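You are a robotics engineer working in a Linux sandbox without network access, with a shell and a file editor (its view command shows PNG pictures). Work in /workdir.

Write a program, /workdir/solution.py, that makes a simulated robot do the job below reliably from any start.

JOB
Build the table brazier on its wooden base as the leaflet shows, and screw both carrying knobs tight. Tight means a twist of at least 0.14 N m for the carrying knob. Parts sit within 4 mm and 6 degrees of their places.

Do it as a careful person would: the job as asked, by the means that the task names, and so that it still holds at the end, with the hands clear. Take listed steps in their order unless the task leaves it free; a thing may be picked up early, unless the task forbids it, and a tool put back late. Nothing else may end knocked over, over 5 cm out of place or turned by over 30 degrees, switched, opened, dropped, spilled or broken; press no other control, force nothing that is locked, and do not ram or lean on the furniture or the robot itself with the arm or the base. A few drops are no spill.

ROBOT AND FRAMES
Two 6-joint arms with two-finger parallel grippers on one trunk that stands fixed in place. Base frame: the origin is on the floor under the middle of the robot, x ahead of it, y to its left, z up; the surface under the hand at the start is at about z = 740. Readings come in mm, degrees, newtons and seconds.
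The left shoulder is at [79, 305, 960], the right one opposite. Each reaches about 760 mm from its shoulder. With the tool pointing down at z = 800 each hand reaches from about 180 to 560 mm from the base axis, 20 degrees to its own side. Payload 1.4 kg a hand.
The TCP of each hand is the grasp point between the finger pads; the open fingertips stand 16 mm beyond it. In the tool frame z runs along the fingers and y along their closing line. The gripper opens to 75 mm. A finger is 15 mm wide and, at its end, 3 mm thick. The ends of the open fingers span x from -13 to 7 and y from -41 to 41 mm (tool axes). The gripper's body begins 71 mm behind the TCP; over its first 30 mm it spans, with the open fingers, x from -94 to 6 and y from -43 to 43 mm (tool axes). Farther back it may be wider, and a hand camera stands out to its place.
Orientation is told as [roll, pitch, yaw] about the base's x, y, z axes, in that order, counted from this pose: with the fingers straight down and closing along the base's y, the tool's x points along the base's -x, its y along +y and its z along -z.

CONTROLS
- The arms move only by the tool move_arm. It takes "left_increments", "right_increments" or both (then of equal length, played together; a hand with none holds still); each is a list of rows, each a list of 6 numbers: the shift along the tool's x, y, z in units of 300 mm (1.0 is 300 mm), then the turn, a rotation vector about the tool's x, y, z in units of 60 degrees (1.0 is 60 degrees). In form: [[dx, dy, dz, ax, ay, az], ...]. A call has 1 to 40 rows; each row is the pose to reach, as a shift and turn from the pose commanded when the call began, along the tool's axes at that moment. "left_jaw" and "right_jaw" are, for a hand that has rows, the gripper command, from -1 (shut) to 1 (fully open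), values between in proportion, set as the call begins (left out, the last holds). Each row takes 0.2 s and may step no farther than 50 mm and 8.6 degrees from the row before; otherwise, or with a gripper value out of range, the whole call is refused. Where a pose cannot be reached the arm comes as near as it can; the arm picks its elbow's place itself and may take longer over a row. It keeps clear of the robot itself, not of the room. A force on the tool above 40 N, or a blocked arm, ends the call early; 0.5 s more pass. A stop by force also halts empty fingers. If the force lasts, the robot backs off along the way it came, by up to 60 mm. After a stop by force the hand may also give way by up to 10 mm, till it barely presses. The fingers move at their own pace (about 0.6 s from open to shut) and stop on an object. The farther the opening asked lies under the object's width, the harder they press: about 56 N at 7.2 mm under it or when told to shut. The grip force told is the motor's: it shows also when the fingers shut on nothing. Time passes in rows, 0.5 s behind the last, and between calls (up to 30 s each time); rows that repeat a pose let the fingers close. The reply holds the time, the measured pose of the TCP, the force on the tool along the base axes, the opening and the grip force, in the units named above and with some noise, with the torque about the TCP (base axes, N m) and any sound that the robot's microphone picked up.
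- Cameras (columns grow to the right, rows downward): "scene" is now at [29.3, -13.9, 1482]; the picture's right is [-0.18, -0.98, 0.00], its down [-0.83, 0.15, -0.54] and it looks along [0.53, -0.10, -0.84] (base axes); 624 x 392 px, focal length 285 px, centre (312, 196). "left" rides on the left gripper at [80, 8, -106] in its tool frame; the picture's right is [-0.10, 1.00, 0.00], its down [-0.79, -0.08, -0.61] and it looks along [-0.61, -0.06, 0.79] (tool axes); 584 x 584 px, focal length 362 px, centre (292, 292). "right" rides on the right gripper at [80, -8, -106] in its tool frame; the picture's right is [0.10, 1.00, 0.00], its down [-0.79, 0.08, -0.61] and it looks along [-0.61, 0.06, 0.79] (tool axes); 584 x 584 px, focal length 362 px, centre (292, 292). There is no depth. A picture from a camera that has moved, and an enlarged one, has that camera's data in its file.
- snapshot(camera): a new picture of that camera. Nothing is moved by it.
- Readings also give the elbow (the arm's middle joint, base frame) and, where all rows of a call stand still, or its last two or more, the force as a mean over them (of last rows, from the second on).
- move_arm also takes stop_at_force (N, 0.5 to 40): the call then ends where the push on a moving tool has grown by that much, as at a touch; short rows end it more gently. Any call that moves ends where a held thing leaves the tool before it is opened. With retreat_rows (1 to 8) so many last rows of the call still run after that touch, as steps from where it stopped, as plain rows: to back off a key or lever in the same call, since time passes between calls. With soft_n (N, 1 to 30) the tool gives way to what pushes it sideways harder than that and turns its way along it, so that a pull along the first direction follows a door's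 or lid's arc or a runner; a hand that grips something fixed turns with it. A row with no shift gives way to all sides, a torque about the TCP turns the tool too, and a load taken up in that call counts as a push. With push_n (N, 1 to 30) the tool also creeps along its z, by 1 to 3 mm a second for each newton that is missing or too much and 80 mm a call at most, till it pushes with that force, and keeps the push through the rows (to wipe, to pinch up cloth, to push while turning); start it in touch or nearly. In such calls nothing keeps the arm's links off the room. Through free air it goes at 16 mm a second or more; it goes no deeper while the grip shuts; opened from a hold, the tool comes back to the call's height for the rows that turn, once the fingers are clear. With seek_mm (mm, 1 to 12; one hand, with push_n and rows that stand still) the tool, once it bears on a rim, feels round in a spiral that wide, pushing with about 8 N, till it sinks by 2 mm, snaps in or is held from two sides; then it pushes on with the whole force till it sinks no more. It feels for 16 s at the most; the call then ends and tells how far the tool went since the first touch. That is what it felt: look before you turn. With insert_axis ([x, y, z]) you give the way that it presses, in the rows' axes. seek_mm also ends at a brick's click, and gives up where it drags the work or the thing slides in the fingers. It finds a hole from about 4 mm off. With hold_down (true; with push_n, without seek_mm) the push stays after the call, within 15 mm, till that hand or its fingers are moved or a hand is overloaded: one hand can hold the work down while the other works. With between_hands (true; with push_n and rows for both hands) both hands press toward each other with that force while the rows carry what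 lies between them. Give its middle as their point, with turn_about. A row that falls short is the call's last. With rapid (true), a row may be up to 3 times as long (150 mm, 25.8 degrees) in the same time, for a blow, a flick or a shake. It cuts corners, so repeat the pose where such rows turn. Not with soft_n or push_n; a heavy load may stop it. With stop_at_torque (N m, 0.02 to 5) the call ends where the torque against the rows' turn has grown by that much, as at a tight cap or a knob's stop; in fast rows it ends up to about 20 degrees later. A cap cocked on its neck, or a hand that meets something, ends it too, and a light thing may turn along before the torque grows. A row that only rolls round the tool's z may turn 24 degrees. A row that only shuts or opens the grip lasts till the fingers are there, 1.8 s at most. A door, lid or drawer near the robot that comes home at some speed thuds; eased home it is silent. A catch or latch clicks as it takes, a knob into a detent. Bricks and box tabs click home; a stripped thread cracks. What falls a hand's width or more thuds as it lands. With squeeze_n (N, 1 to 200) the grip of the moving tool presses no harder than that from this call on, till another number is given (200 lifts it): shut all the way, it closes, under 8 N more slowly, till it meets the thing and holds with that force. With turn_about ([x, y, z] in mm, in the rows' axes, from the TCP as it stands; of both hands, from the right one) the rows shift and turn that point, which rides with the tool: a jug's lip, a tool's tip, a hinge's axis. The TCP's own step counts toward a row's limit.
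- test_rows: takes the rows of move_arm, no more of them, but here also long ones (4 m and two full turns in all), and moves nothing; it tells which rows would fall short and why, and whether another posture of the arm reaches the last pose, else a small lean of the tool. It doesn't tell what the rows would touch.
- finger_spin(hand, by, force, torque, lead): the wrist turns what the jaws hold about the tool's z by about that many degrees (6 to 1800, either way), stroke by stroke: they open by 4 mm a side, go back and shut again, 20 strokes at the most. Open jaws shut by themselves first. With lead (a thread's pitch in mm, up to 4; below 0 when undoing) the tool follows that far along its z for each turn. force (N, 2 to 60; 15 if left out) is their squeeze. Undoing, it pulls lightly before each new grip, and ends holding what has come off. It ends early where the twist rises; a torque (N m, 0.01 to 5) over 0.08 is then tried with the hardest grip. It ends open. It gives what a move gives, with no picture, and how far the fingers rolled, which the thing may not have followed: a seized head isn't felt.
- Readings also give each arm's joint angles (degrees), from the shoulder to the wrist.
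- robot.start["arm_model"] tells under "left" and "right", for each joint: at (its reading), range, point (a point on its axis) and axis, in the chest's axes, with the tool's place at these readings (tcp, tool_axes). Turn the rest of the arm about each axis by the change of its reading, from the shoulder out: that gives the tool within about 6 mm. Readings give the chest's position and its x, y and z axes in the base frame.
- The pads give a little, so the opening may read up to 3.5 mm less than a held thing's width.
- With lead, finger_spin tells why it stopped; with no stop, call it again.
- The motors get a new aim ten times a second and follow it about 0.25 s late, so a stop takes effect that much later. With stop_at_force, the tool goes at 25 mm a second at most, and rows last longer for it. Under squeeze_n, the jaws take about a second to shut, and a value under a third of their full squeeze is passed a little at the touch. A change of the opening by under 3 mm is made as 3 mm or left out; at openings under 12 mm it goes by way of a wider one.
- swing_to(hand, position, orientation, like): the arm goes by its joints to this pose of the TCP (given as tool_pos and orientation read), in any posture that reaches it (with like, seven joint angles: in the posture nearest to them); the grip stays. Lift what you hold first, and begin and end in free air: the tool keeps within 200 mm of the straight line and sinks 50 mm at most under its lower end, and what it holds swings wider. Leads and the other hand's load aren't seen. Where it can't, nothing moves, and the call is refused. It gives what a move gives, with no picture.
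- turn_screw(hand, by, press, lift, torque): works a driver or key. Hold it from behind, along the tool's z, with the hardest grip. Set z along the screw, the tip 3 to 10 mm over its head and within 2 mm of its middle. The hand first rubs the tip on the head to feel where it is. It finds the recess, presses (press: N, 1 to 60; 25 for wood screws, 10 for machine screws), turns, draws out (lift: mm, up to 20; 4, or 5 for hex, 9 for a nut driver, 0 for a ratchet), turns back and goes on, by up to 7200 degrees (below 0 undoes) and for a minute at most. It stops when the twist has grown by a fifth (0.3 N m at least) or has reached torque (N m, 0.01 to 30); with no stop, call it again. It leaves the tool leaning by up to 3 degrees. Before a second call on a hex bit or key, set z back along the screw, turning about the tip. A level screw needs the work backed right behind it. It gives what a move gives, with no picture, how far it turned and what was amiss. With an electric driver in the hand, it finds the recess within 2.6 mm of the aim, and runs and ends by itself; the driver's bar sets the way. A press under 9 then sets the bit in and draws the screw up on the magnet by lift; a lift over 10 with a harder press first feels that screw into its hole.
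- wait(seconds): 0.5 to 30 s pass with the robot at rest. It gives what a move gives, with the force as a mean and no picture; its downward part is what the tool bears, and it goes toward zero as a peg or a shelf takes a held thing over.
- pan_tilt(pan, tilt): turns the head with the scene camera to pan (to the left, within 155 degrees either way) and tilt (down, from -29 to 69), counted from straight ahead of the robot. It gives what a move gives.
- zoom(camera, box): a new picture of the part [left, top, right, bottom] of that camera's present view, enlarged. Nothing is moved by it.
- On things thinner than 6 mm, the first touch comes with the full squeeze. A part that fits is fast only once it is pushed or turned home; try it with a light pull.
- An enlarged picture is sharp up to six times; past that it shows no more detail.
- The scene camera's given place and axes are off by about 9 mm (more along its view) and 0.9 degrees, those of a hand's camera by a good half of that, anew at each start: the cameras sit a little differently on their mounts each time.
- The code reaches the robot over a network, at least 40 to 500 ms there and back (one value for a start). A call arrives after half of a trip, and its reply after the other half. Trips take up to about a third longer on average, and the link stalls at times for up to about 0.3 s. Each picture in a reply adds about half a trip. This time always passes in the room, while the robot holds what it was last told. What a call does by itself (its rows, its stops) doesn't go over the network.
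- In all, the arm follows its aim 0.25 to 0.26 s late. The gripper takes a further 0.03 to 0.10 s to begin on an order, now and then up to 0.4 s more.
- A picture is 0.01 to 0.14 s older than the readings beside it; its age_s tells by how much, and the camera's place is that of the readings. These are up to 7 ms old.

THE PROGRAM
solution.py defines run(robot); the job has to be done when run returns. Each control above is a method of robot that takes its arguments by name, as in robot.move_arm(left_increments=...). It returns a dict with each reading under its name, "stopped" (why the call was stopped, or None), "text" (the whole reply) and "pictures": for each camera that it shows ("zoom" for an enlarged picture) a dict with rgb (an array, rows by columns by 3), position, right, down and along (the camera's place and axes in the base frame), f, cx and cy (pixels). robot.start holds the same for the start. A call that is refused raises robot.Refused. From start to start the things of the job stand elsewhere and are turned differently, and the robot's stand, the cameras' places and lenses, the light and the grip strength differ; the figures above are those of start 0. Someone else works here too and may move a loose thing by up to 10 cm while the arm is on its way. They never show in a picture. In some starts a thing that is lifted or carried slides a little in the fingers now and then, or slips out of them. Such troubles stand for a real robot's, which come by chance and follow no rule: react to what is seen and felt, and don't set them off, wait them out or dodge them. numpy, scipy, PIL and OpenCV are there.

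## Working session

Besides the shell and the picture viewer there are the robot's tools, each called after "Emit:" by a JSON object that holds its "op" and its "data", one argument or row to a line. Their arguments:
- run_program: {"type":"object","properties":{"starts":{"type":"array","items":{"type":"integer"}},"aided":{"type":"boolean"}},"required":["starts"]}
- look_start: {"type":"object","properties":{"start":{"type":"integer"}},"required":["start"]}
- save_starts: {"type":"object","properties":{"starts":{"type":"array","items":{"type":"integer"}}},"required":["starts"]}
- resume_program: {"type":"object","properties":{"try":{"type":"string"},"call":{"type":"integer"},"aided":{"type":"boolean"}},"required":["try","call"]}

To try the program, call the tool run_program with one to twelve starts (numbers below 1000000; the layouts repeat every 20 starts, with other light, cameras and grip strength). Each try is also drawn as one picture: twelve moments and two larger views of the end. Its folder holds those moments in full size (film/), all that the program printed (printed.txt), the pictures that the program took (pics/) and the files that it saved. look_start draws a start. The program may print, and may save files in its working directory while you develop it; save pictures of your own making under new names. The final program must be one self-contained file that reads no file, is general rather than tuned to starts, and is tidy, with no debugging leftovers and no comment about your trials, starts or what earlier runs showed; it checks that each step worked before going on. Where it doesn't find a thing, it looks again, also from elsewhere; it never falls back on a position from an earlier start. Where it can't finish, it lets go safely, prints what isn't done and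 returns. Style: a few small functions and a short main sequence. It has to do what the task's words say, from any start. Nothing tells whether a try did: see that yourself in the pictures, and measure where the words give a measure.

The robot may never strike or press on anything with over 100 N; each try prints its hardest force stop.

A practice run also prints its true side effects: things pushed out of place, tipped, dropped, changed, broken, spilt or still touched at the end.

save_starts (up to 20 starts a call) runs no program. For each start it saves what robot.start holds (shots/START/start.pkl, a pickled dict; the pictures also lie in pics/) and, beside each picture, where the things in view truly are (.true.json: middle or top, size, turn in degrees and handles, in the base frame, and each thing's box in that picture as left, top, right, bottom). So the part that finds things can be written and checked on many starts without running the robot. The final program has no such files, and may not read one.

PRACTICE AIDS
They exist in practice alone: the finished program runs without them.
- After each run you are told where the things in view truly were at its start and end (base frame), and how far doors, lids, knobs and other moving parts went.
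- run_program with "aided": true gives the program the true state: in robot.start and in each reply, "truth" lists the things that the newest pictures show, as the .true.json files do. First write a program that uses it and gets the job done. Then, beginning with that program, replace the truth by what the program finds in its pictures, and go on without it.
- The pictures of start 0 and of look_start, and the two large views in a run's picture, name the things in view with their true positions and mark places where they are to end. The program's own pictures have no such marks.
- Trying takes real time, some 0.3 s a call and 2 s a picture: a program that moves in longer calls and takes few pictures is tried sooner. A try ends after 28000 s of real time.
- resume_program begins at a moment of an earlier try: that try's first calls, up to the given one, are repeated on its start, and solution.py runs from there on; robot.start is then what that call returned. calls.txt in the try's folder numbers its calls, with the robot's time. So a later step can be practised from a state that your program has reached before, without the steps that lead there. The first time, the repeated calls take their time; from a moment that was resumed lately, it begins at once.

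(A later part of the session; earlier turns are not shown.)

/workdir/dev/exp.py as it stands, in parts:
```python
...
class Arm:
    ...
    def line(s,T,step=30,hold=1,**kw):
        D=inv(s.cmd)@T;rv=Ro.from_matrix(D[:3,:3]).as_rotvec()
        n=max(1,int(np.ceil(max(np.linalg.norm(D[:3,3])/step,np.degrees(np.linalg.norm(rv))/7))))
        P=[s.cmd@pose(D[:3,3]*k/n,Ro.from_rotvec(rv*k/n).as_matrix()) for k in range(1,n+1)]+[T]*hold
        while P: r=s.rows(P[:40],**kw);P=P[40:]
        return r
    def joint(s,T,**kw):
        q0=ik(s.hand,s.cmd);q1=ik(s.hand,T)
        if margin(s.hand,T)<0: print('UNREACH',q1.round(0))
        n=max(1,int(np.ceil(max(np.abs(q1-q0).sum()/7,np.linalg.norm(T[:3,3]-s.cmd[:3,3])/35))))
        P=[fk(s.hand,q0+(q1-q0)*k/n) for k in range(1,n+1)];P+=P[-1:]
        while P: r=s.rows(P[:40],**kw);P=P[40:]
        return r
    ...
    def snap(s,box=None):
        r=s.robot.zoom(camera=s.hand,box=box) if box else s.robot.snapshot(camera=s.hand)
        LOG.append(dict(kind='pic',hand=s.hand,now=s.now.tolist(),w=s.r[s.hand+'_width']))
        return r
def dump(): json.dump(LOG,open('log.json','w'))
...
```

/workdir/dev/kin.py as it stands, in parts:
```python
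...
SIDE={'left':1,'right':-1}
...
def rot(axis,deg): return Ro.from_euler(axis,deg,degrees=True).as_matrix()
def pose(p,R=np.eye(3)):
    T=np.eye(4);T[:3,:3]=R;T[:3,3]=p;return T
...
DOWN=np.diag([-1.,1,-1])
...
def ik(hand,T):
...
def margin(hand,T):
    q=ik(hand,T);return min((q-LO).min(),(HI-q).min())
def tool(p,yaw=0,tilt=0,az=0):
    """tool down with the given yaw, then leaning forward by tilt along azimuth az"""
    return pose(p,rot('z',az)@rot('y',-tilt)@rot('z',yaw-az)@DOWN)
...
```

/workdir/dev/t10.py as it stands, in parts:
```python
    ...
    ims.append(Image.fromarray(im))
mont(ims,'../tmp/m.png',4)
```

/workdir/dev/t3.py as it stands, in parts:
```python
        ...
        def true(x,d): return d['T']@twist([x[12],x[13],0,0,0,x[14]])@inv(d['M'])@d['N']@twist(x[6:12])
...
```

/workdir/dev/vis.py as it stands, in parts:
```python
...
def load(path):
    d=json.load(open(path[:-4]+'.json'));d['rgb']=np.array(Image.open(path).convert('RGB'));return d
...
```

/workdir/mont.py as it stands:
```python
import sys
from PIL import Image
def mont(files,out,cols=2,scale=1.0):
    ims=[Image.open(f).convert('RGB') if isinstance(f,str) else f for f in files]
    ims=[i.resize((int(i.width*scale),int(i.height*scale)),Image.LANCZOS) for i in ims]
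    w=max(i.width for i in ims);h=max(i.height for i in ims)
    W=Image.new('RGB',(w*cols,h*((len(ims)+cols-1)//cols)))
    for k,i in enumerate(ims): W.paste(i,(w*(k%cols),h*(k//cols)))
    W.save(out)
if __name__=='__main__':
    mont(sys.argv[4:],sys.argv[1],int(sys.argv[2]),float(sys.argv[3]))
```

View /workdir/tmp/m.png

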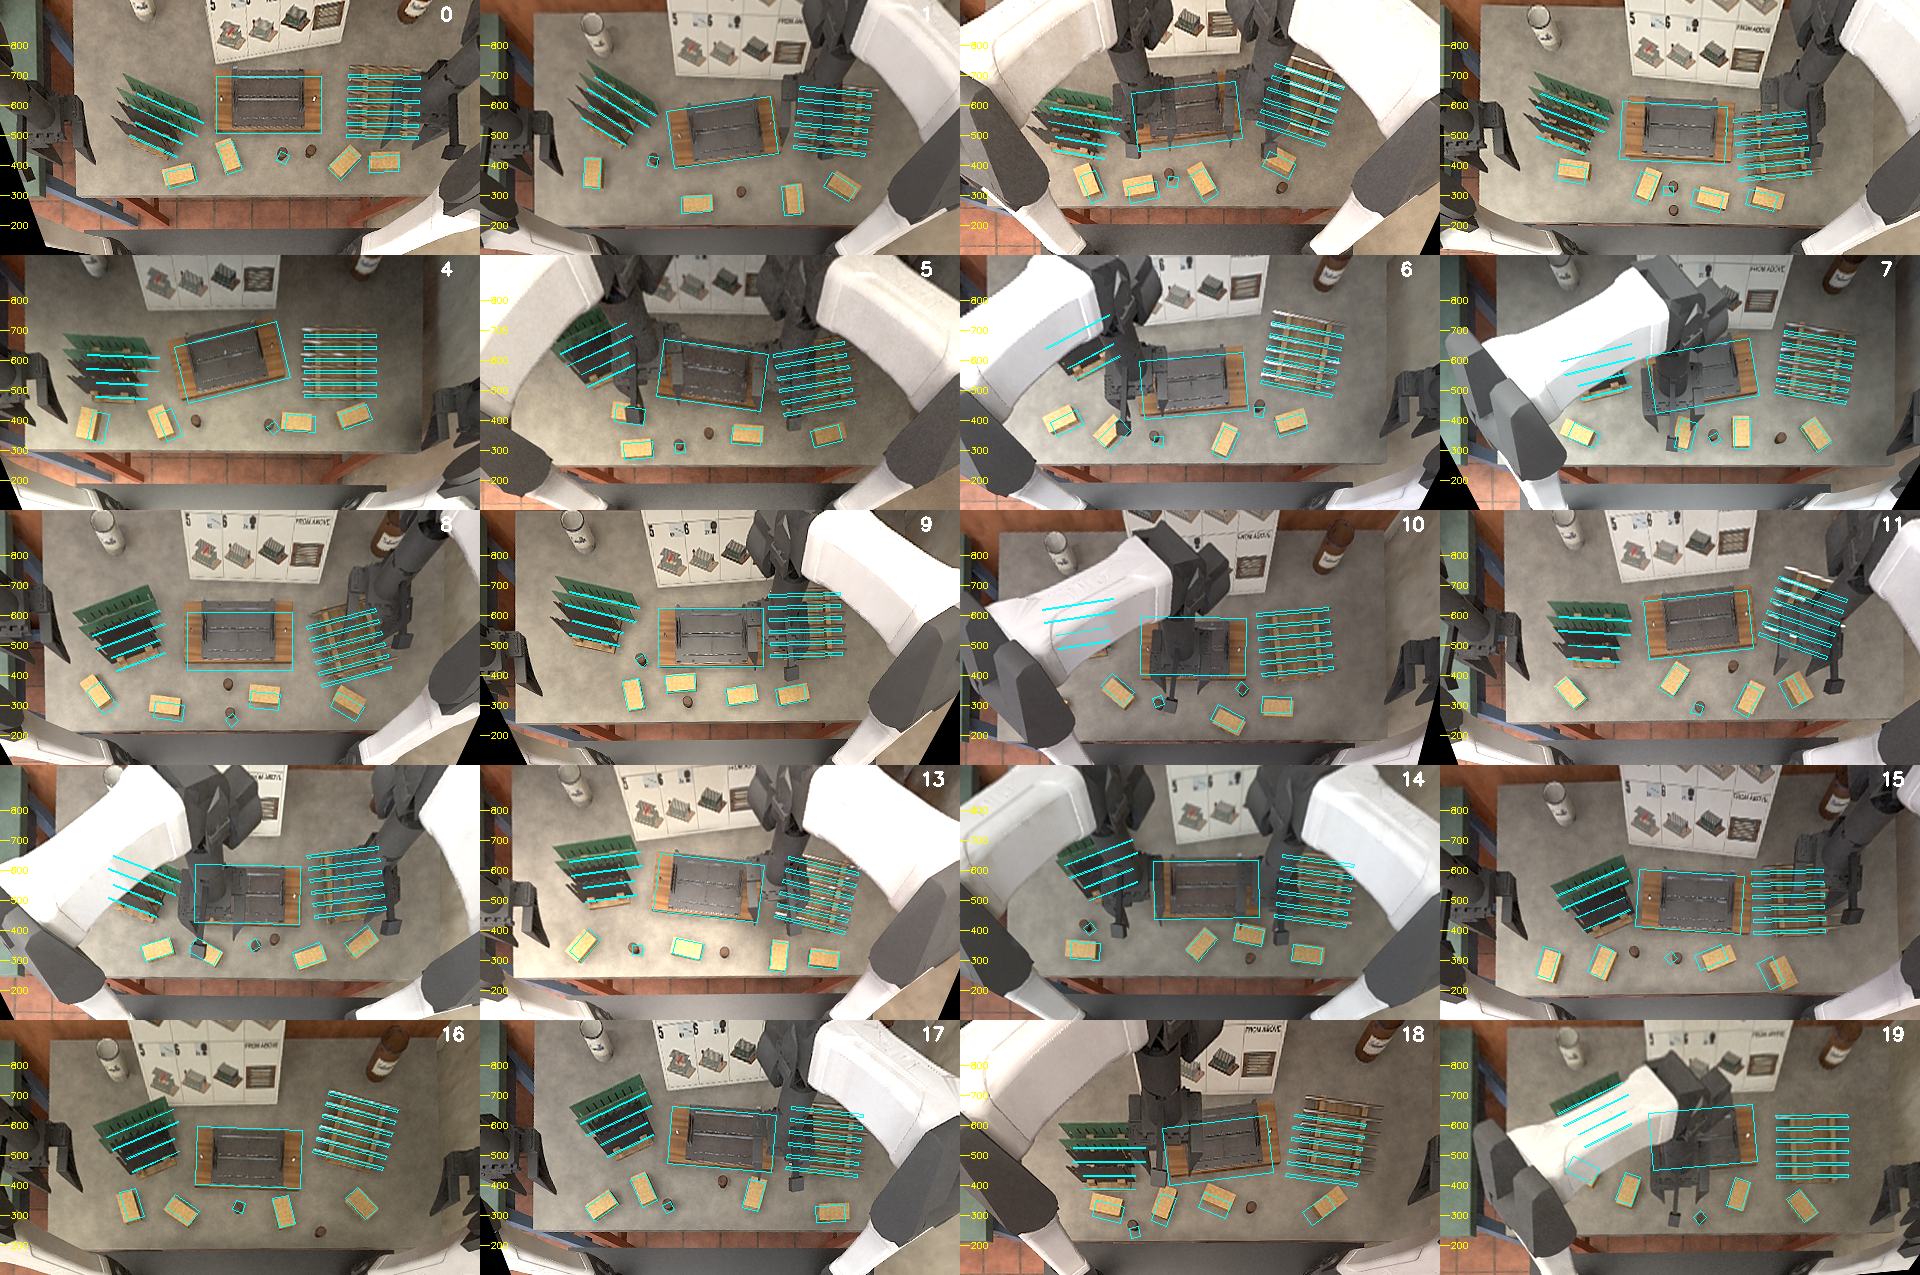

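```bash
cd /workdir/dev; python - <<'E'
import json,glob
for s in (9,13):
    for t in json.load(open(glob.glob(f'../shots/{s}/pics/*scene.true.json')[0]))['things']: print(s,t['name'],t['centre'],t['yaw'])
E
cat > e4.py <<'E'
def look(A,target,dist,az,el):
    """camera looking at target from azimuth az (view direction), elevation el down"""
    s=SIDE[A.hand]
    R=rot('z',az)@rot('y',-(90-el-37.6))@DOWN
    along=R@np.array([-.61,-.06*s,.79]);cam=np.array(target)-dist*along
    T=pose(cam-R@[80,8*s,-106],R)
    print('look',T[:3,3].round(),ik(A.hand,T).round(),round(margin(A.hand,T)))
    up=T.copy();up[2,3]=max(up[2,3],900)
    if margin(A.hand,up)>0: A.joint(up)
    A.joint(T);A.snap();A.snap([146,146,438,438])
def run(robot):
    L=Arm(robot,'left');R=Arm(robot,'right')
    L.joint(tool([250,480,950],20));R.joint(tool([250,-480,950],-20))
    robot.pan_tilt(pan=0,tilt=56)
    r=robot.snapshot(camera='scene');p=r['pictures']['scene'];tr=r['truth']
    def get(n): return sorted([t for t in tr if t['name']==n],key=lambda t:t['centre'][0])
    def zoom(c,w):
        d=np.array(c)-p['position'];u=p['cx']+p['f']*(d@p['right'])/(d@p['along']);v=p['cy']+p['f']*(d@p['down'])/(d@p['along'])
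        robot.zoom(camera='scene',box=[int(u-w),int(v-w*.63),int(u+w),int(v+w*.63)])
    e=get('notched end plate');sp=get('side plate');b=get('grill bar');k=get('carrying knob');br=get('firebrick')
    zoom(e[1]['centre'],65);zoom(b[2]['centre'],65);zoom(k[0]['centre'],52)
    y=e[0]['yaw']+90
    look(L,e[0]['centre'],260,y,35)
    look(L,e[0]['centre'],230,y,20)
    look(L,sp[0]['centre'],330,y,48)
    look(L,e[1]['centre'],280,y-60,52)
    look(L,e[1]['centre'],280,y-90,52)
    look(L,k[0]['centre'],200,-20,25)
    look(L,k[0]['centre'],200,-20,60)
    bb=max(br,key=lambda t:t['centre'][1])
    look(L,bb['centre'],200,0,30)
    L.joint(tool([250,480,950],20))
    y=b[0]['yaw']+90
    look(R,b[1]['centre'],260,y,30)
    look(R,b[2]['centre'],280,y,55)
    look(R,b[1]['centre'],260,y+90,52)
    look(R,b[1]['centre'],260,y+60,35)
    dump()
E
cat kin.py exp.py e4.py > ../solution.py
```

```text
9 brazier base [525.0, 30.0, 763.0] -90.0
9 firebrick [373.0, 131.0, 751.0] 94.0
9 firebrick [335.0, 288.0, 751.0] -169.0
9 firebrick [332.0, -70.0, 751.0] -81.0
9 firebrick [333.0, -237.0, 751.0] -79.0
9 notched end plate [516.0, 418.0, 792.0] -103.0
9 side plate [605.0, 397.0, 781.0] -103.0
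9 notched end plate [560.0, 407.0, 792.0] -103.0
9 side plate [650.0, 386.0, 781.0] -103.0
9 grill bar [467.0, -288.0, 767.0] -88.0
9 grill bar [507.0, -287.0, 767.0] -88.0
9 grill bar [547.0, -286.0, 767.0] -88.0
9 grill bar [587.0, -284.0, 767.0] -88.0
9 grill bar [627.0, -283.0, 767.0] -88.0
9 grill bar [667.0, -282.0, 767.0] -88.0
9 carrying knob [447.0, 259.0, 758.0] -146.0
13 brazier base [540.0, 36.0, 763.0] -97.0
13 firebrick [348.0, 450.0, 751.0] 139.0
13 firebrick [336.0, 105.0, 751.0] -103.0
13 firebrick [310.0, -198.0, 751.0] -6.0
13 firebrick [300.0, -346.0, 751.0] -97.0
13 notched end plate [506.0, 364.0, 792.0] -82.0
13 side plate [597.0, 377.0, 781.0] -82.0
13 notched end plate [551.0, 370.0, 792.0] -82.0
13 side plate [642.0, 383.0, 781.0] -82.0
13 grill bar [418.0, -300.0, 767.0] -103.0
13 grill bar [457.0, -309.0, 767.0] -103.0
13 grill bar [496.0, -318.0, 767.0] -103.0
13 grill bar [535.0, -327.0, 767.0] -103.0
13 grill bar [574.0, -336.0, 767.0] -103.0
13 grill bar [613.0, -345.0, 767.0] -103.0
13 carrying knob [334.0, 275.0, 758.0] 90.0
```

Emit:
{"op": "run_program", "data": {
  "starts": [13],
  "aided": true
}}

```text
start 13: the program ran to its end; ended at 116 s after 56 calls; force stops 0; side effects: none; picture: runs/008_start13/film.png
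truly, at the start (base frame, mm): brazier base middle [540.0, 36.0, 763.0], turned -97.0 degrees; firebrick middle [348.0, 450.0, 751.0], turned 139.0 degrees; firebrick middle [336.0, 105.0, 751.0], turned -103.0 degrees; firebrick middle [310.0, -198.0, 751.0], turned -6.0 degrees; firebrick middle [300.0, -346.0, 751.0], turned -97.0 degrees; notched end plate middle [506.0, 364.0, 792.0], turned -82.0 degrees; side plate middle [597.0, 377.0, 781.0], turned -82.0 degrees; notched end plate middle [551.0, 370.0, 792.0], turned -82.0 degrees; side plate middle [642.0, 383.0, 781.0], turned -82.0 degrees; grill bar middle [418.0, -300.0, 767.0], turned -103.0 degrees; grill bar middle [457.0, -309.0, 767.0], turned -103.0 degrees; grill bar middle [496.0, -318.0, 767.0], turned -103.0 degrees; grill bar middle [535.0, -327.0, 767.0], turned -103.0 degrees; grill bar middle [574.0, -336.0, 767.0], turned -103.0 degrees; grill bar middle [613.0, -345.0, 767.0], turned -103.0 degrees; carrying knob middle [334.0, 275.0, 758.0], turned 90.0 degrees
truly, at the end (base frame, mm): brazier base middle [540.0, 36.0, 763.0], turned -97.0 degrees; firebrick middle [348.0, 450.0, 751.0], turned 139.0 degrees; firebrick middle [336.0, 105.0, 751.0], turned -103.0 degrees; firebrick middle [310.0, -198.0, 751.0], turned -6.0 degrees; firebrick middle [300.0, -346.0, 751.0], turned -97.0 degrees; notched end plate middle [506.0, 364.0, 792.0], turned -82.0 degrees; side plate middle [597.0, 377.0, 781.0], turned -82.0 degrees; notched end plate middle [551.0, 370.0, 792.0], turned -82.0 degrees; side plate middle [642.0, 383.0, 781.0], turned -82.0 degrees; grill bar middle [418.0, -300.0, 767.0], turned -103.0 degrees; grill bar middle [457.0, -309.0, 767.0], turned -103.0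 degrees; grill bar middle [496.0, -318.0, 767.0], turned -103.0 degrees; grill bar middle [535.0, -327.0, 767.0], turned -103.0 degrees; grill bar middle [574.0, -336.0, 767.0], turned -103.0 degrees; grill bar middle [613.0, -345.0, 767.0], turned -103.0 degrees; carrying knob middle [334.0, 275.0, 758.0], turned 90.0 degrees
look [401. 357. 863.] [ 10.  15. 101.  47.   0.   1.] 53
look [415. 357. 824.] [  9.  13. 119.  16.   1.   1.] 40
look [464. 370. 926.] [10. 38. 52. 86.  0.  2.] 14
look [502. 448. 907.] [14. 53. 31. 96.  0. 66.] 3
look [547. 462. 907.] [ 14.  69.   0. 111.   0.  96.] -14
UNREACH [ 14.  69.   0. 111.   0.  96.]
look [278. 300. 785.] [  4.  -4. 148.  11.  11.  21.] 11
look [303. 291. 815.] [ -6.  22. 107.  59.  -2.  14.] 41
look [289. 454. 783.] [ 37.  12. 129.  21.  13.  35.] 30
look [ 348. -292.  829.] [  3.   4. 124.  30.   6.  15.] 35
look [ 411. -307.  886.] [-3. 32. 72. 79. -0. 10.] 21
look [ 447. -388.  866.] [ -7.  32.  76.  72.  -0. -84.] 28
look [ 391. -391.  838.] [-16.  20. 100.  52. -16. -62.] 47
```

```bash
cd /workdir; P=runs/008_start13/pics; ls $P/*.png | tr '\n' ' ' | sed "s#$P/##g"; python mont.py tmp/m.png 3 1.0 $P/00[2-4]_zoom.png $P/005_left.png $P/007_left.png $P/009_left.png $P/011_left.png $P/012_zoom.png $P/010_zoom.png
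```

```text
000_left.png 000_right.png 000_scene.png 005_scene.png 006_zoom.png 007_zoom.png 008_zoom.png 012_left.png 013_zoom.png 017_left.png 018_zoom.png 022_left.png 023_zoom.png 027_left.png 028_zoom.png 031_left.png 032_zoom.png 038_left.png 039_zoom.png 043_left.png 044_zoom.png 048_left.png 049_zoom.png 055_right.png 056_zoom.png 060_right.png 061_zoom.png 065_right.png 066_zoom.png 070_right.png 071_zoom.png Traceback (most recent call last):
  File "/workdir/mont.py", line 11, in <module>
    mont(sys.argv[4:],sys.argv[1],int(sys.argv[2]),float(sys.argv[3]))
    ~~~~^^^^^^^^^^^^^^^^^^^^^^^^^^^^^^^^^^^^^^^^^^^^^^^^^^^^^^^^^^^^^^
  File "/workdir/mont.py", line 4, in mont
    ims=[Image.open(f).convert('RGB') if isinstance(f,str) else f for f in files]
         ~~~~~~~~~~^^^
    fp = builtins.open(filename, "rb")
FileNotFoundError: [Errno 2] No such file or directory: 'runs/008_start13/pics/00[2-4]_zoom.png'
```

View /workdir/tmp/m.png

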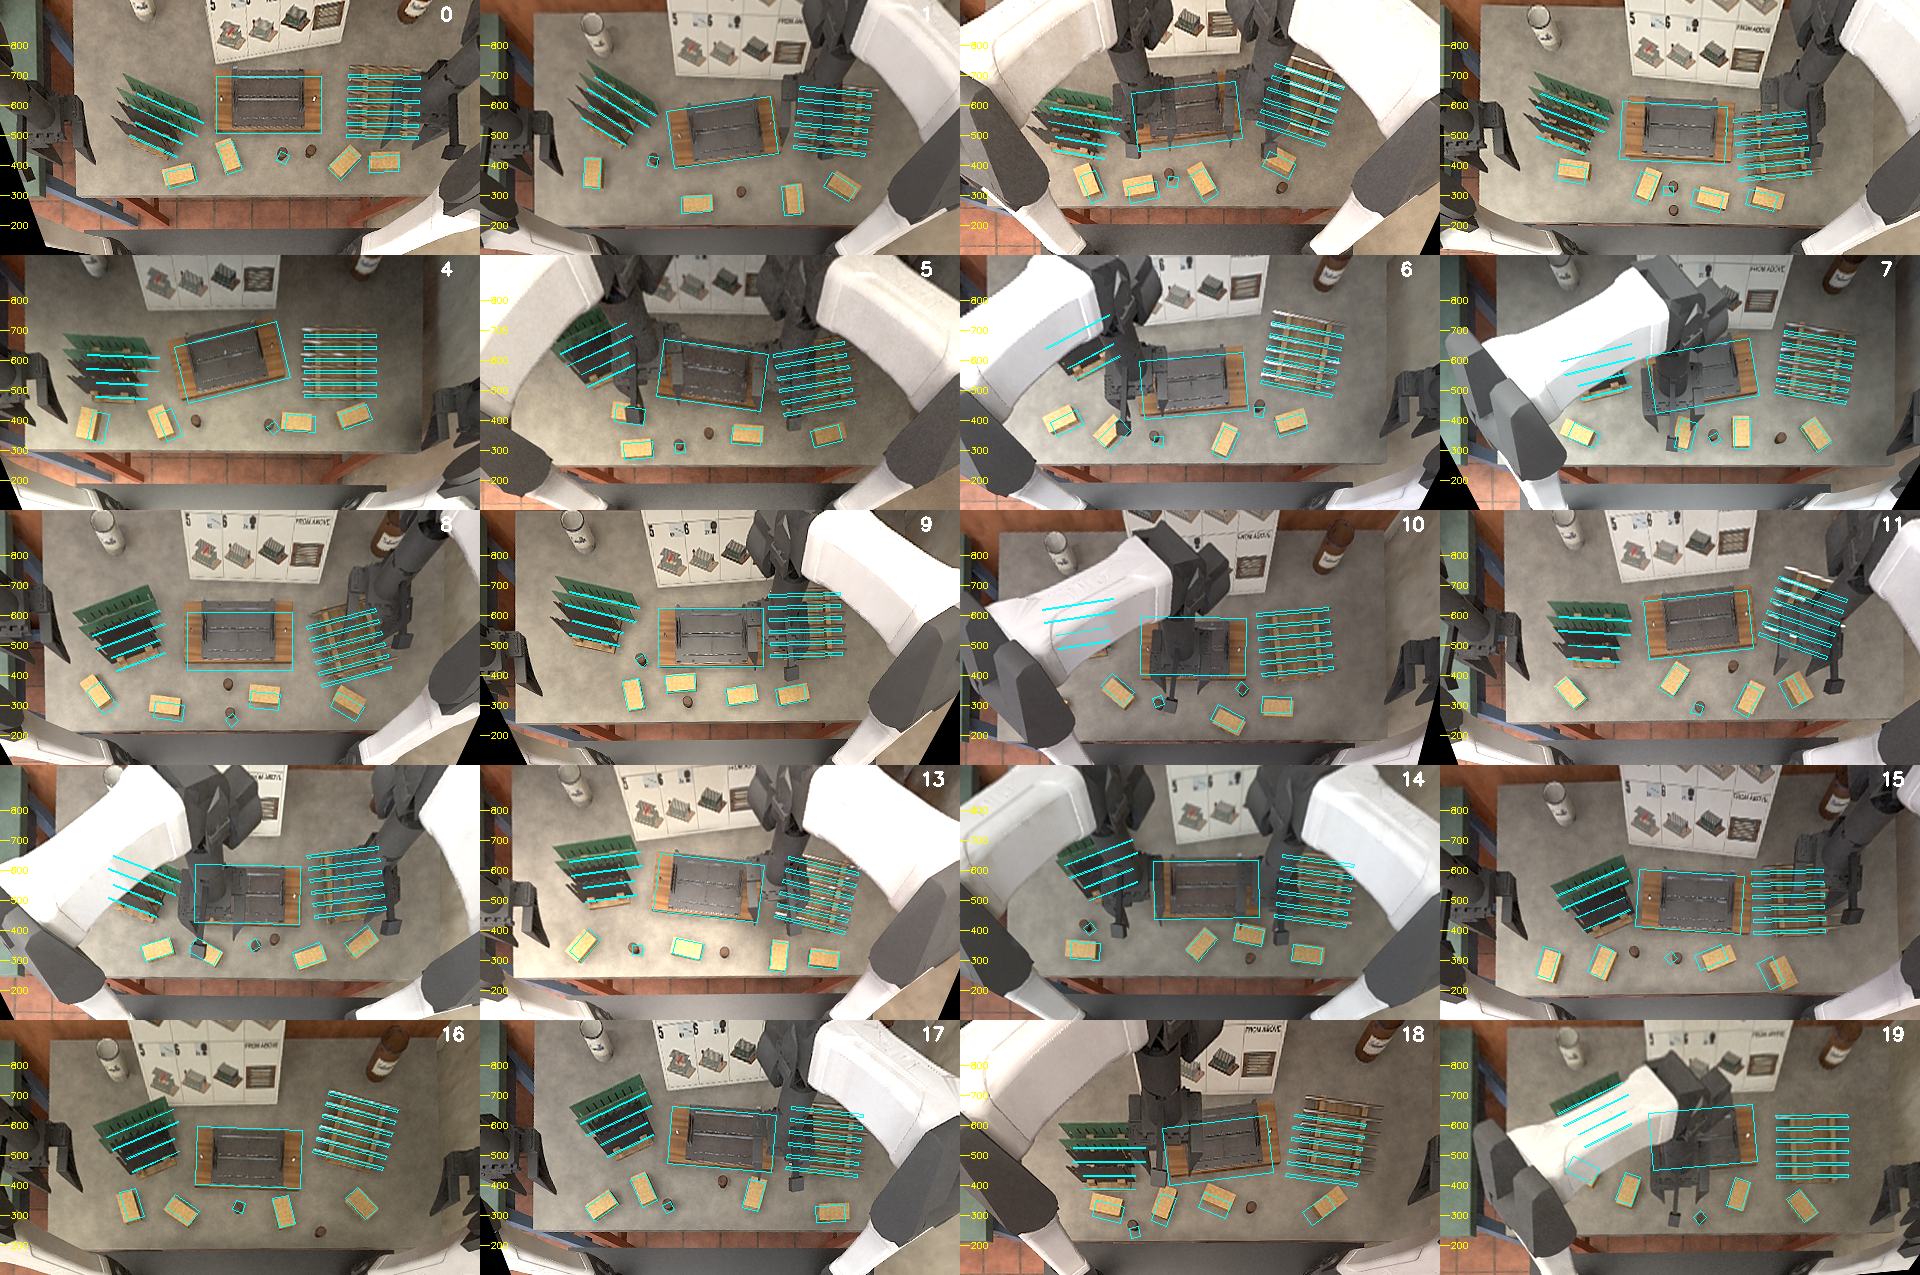

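```bash
cd /workdir; P=runs/008_start13/pics; python mont.py tmp/m.png 3 1.0 $P/012_left.png $P/017_left.png $P/022_left.png $P/027_left.png $P/031_left.png $P/006_zoom.png && echo ok
```

```text
ok
```

View /workdir/tmp/m.png

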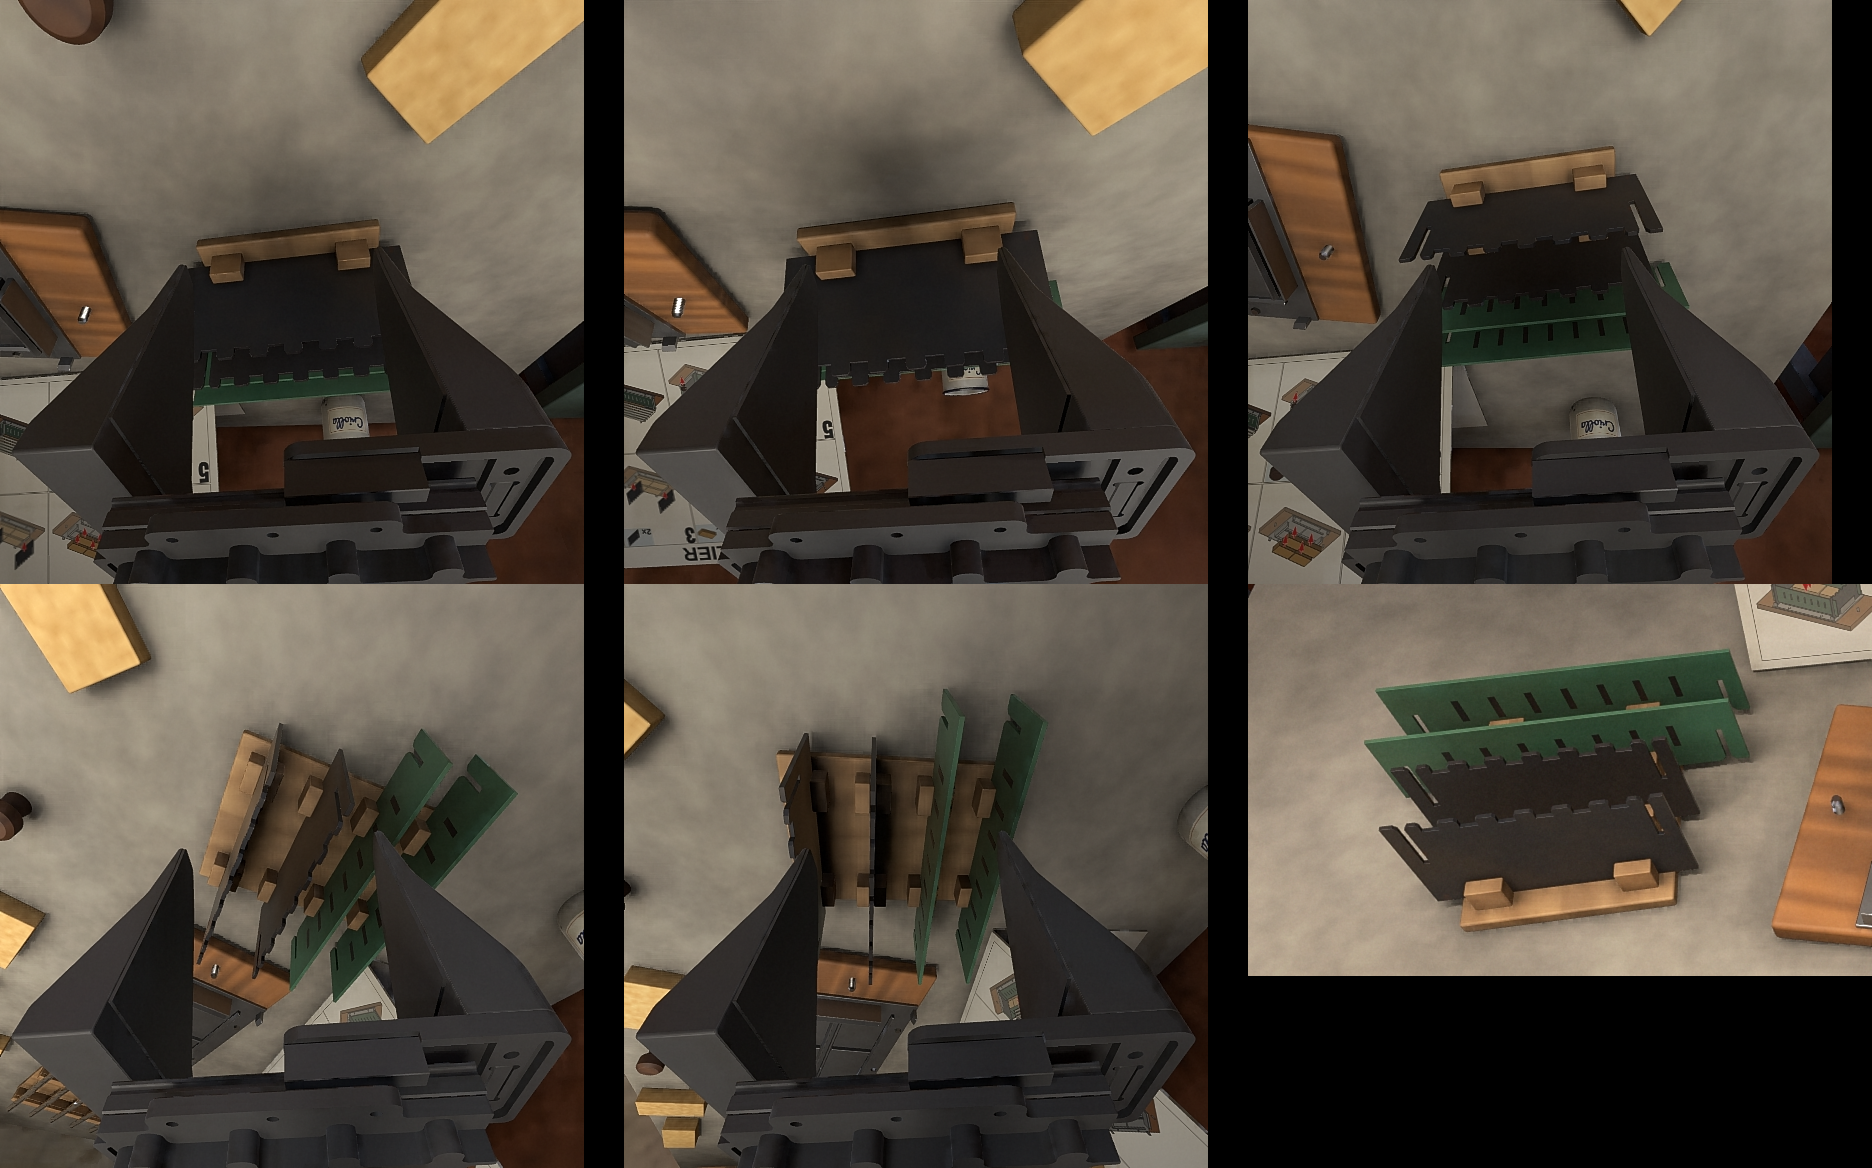

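```bash
cd /workdir/dev; cat t8.py; cat t9.py | head -50
```

```text
from vis import load
from models import *
from PIL import Image
import glob,json,sys,pickle
sys.path.append('..');from mont import mont
np.set_printoptions(precision=2,suppress=True,linewidth=220)
cams=[]
for run in ['004_start8','007_start16','007_start15','007_start10']:
    log=[l for l in json.load(open(f'../runs/{run}/log.json')) if l['kind']=='pic']
    files=sorted(f for f in glob.glob(f'../runs/{run}/pics/*.png') if ('left' in f or 'right' in f) and '/000' not in f)
    for h in SIDE:
        c=[]
        for f,l in zip(files,log):
            if l['hand']==h and (abs(l['now'][1][3])>470 and l['now'][0][3]<300):
                v=View(load(f));c.append((v,inv(v.pose)@np.array(l['now']),l['w']))
        cams.append(c)
for s in range(20):
    st=pickle.load(open(f'../shots/{s}/start.pkl','rb'))
    for h in SIDE:
        v=View(st['pictures'][h]);cams.append([(v,inv(v.pose)@read(st,h),75)])
P=dict(FP);keys=[k for k in P if k not in('z0','z3','x0','f3','x3')]
E=[None]*len(cams);cov=np.diag([5,5,5,.4,.4,.4])**2
def maskof(v,N): return cover(v,[(BODY,N,4)])
BODY=Shape([box((-94,8),(-75,75),(-100,-57))],spacing=50)
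for i,c in enumerate(cams):
    v,N,w=c[0];M,_,q,n=fit(v,fingers(w),N,cov,maskof(v,N));E[i]=inv(N)@M
for it in range(8):
    H=np.eye(len(keys))*.3;g=np.zeros(len(keys));qs=[];cache={};back=[]
    for i,c in enumerate(cams):
        A=np.linalg.inv(cov)*3;b=-A@untwist(E[i]);C=0
        for v,N,w in c:
            w=round(w*2)/2
            if w not in cache:
                F=fingers(w,P);V0=np.vstack(finger_solids(w,P));dV=np.array([(np.vstack(finger_solids(w,{**P,k:P[k]+.01}))-V0)/.01 for k in keys])
                a,bb,t=F.ab[:,0].astype(int),F.ab[:,1].astype(int),F.ab[:,2:];cache[w]=F,dV[:,a]*(1-t)+dV[:,bb]*t
            F,dP=cache[w];M=N@E[i]
            m=outline(v,F,M,maskof(v,M));k=m['tint'].any(1);m={a:x[k] for a,x in m.items()};measure(v,m,12);J=jac(v,m['X'],m['n'],M);Jp=np.einsum('ic,kic->ik',J[:,:3],dP[:,m['k']])
            y,ww=pull(m,0*m['w'],[4,3,2,2,1.5,1.2,1,1][it]);qs.append(ww.sum()/m['w'].sum())
            A=A+J.T@(J*ww[:,None]);b=b+J.T@(ww*y);C=C+J.T@(Jp*ww[:,None]);H+=Jp.T@(Jp*ww[:,None]);g+=Jp.T@(ww*y)
        Ai=np.linalg.inv(A);H-=C.T@Ai@C;g-=C.T@Ai@b;back.append((Ai,b,C))
    x=np.linalg.solve(H,g)
    for k,dx in zip(keys,x):P[k]+=dx
    for i,(Ai,b,C) in enumerate(back): E[i]=E[i]@twist(Ai@(b-C@x))
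    X=np.array([untwist(e) for e in E]);print(np.mean(qs),np.abs(x).max(),X.mean(0),X.std(0))
print({k:round(float(v),2) for k,v in P.items()});print(X[:8])
ims=[Image.fromarray(draw(v,[(fingers(w,P),N@E[i],(0,255,0))],maskof(v,N@E[i]),scale=1)[180:500]) for i in (0,1,2,3,10,11,12,13,14) for v,N,w in cams[i][-3:][:1]]
mont(ims,'../tmp/a.png',3,1)
pickle.dump((P,E[:8]),open('fing.pkl','wb'))
from vis import load
from models import *
import glob,json,sys,pickle,time
np.set_printoptions(precision=2,suppress=True,linewidth=220)
_,E=pickle.load(open('fing.pkl','rb'));B=base();G=gripper(75);data=[];print(len(B.p))
for ri,run in enumerate(['004_start8','007_start16','007_start15','007_start10']):
    L=json.load(open(f'../runs/{run}/log.json'));b=L[0].get('b',dict(centre=[512,0],yaw=-90));T=pose([*b['centre'][:2],740],rot('z',b['yaw']))
    log=[dict(l,prev=L[i-1]) for i,l in enumerate(L) if l['kind']=='pic']
    files=sorted(f for f in glob.glob(f'../runs/{run}/pics/*.png') if ('left' in f or 'right' in f) and '/000' not in f)
    for hi,h in enumerate(SIDE):
        e=E[2*ri+hi]@pose([-.7,0,2.5]);qs=[];t0=time.time()
        for f,l in zip(files,log):
            now=np.array(l['now'])
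            if abs(now[1,3])>250 or l['hand']!=h: continue
            v=View(load(f));N=inv(v.pose)@now@e;M0=N@inv(now)@T
            A=inv(T)@now;R=A[:3,:3];p=A[:3,3];Ad=np.block([[np.eye(3),np.radians(np.cross(np.eye(3),p).T*-1)],[np.zeros((3,3)),np.eye(3)]])
            cov=Ad@np.diag([10,10,10,2,2,2.5])**2@Ad.T
            M,cov,q,n=fit(v,B,M0,cov,cover(v,[(G,N,5)]));qs.append(q)
            data.append(dict(run=run,f=f,hand=h,now=now,N=N,M=M,T=T,q=q,n=n,cov=cov,cmd=np.array(l['prev']['cmd']),F=l['prev']['f']))
        print(run,h,np.array(qs),(time.time()-t0)/len(qs))
pickle.dump((BP,data),open('cal.pkl','wb'))
```

```bash
cd /workdir; P=runs/008_start13/pics; python mont.py tmp/m.png 4 .8 $P/039_zoom.png $P/044_zoom.png $P/049_zoom.png $P/055_right.png $P/060_right.png $P/065_right.png $P/056_zoom.png $P/007_zoom.png && echo ok
```

```text
ok
```

View /workdir/tmp/m.png

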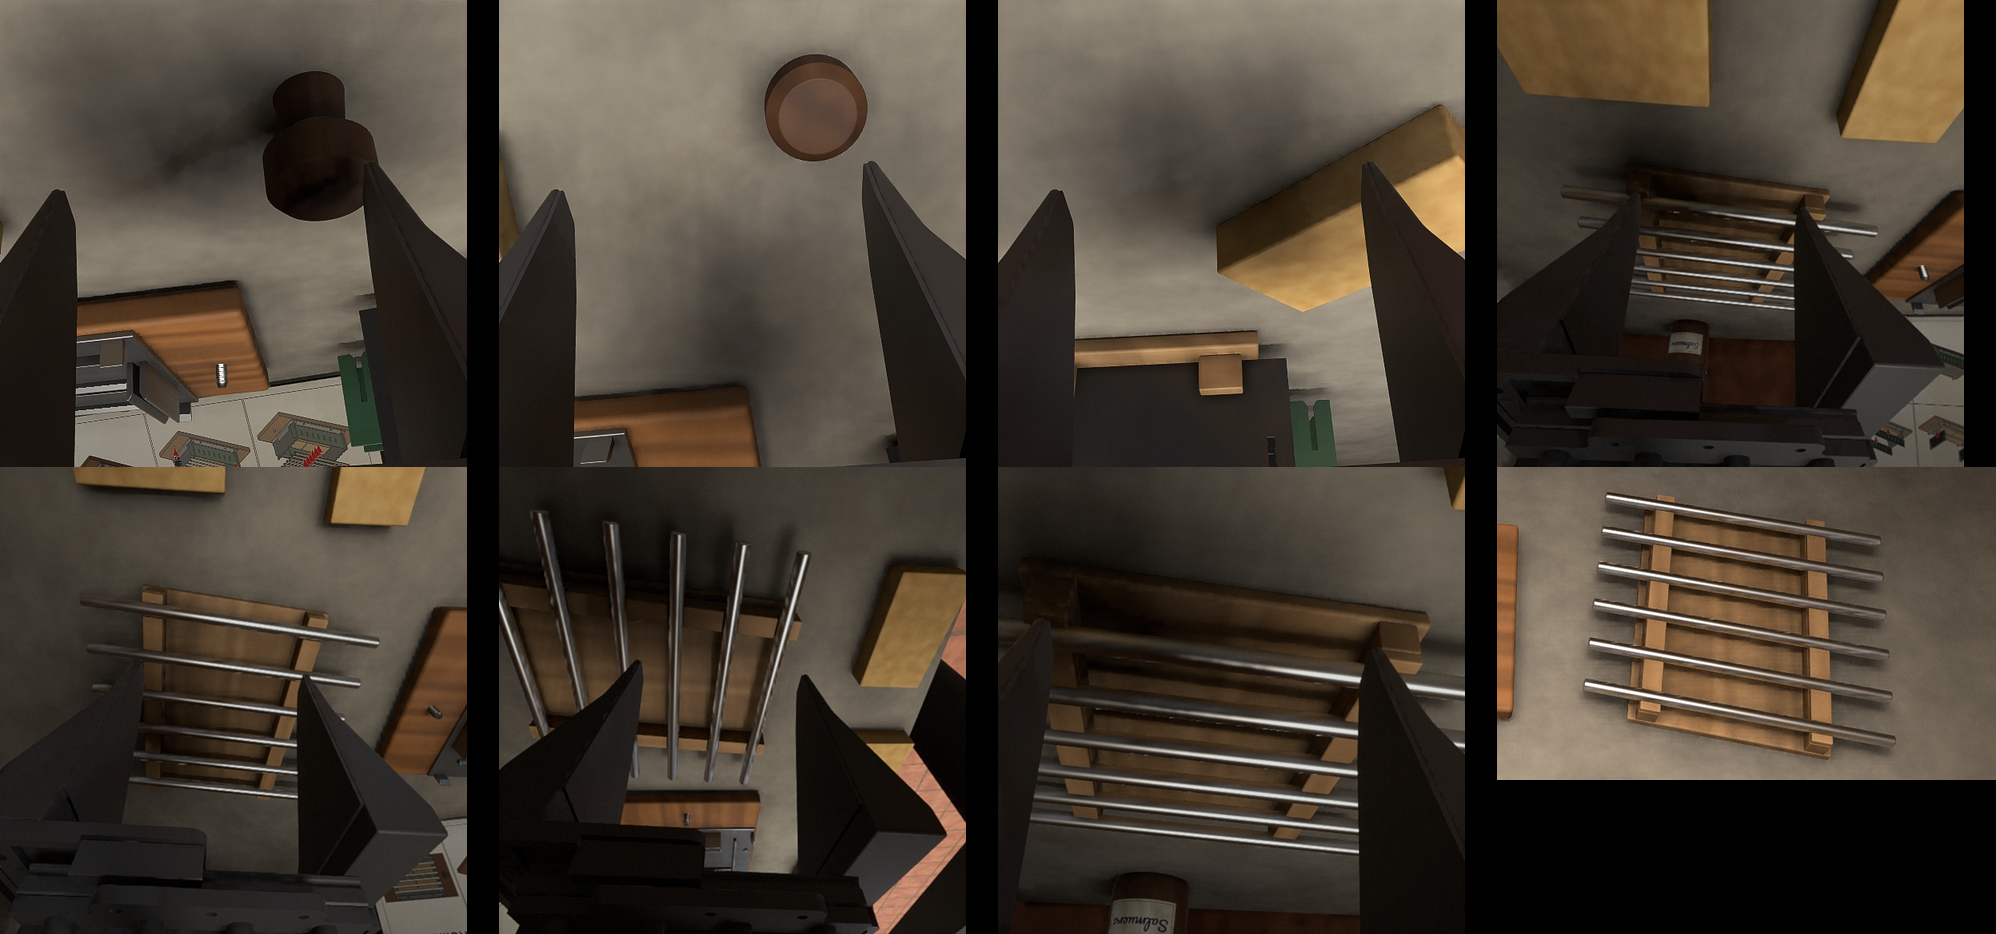

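```bash
cd /workdir/dev; cat > t11.py <<'E'
from vis import *
import sys;sys.path.append('..');from mont import mont
def hom(f,pts,W,H,s=5):
    im=load(f)['rgb'];m=8
    M=cv2.getPerspectiveTransform(np.float32(pts),np.float32([[m,m],[W+m,m],[W+m,H+m],[m,H+m]])*s)
    o=cv2.warpPerspective(im,M,((W+2*m)*s,(H+2*m)*s),flags=cv2.INTER_CUBIC);o=(255*np.clip(o/255*1.6,0,1)**.7).astype(np.uint8)
    for x in range(-(W//20)*10,W//2+1,10):
        X=int((x+W/2+m)*s);cv2.line(o,(X,0),(X,12),(255,255,0));cv2.putText(o,str(x),(X-10,24),0,.35,(255,255,0))
    for z in range(0,H+1,10):
        Y=int((H-z+m)*s);cv2.line(o,(0,Y),(12,Y),(255,255,0));cv2.putText(o,str(z),(14,Y+4),0,.35,(255,255,0))
    return Image.fromarray(o)
P='../runs/008_start13/pics/'
a=hom(P+'006_zoom.png',[(133,246),(420,212),(449,284),(190,316)],172,84)
b=hom('../runs/003_start0/pics/009_zoom.png',[(121,98),(503,176),(529,230),(168,150)],240,62)
mont([a,b],'../tmp/m.png',1)
E
python t11.py
```

```text
(no output)
```

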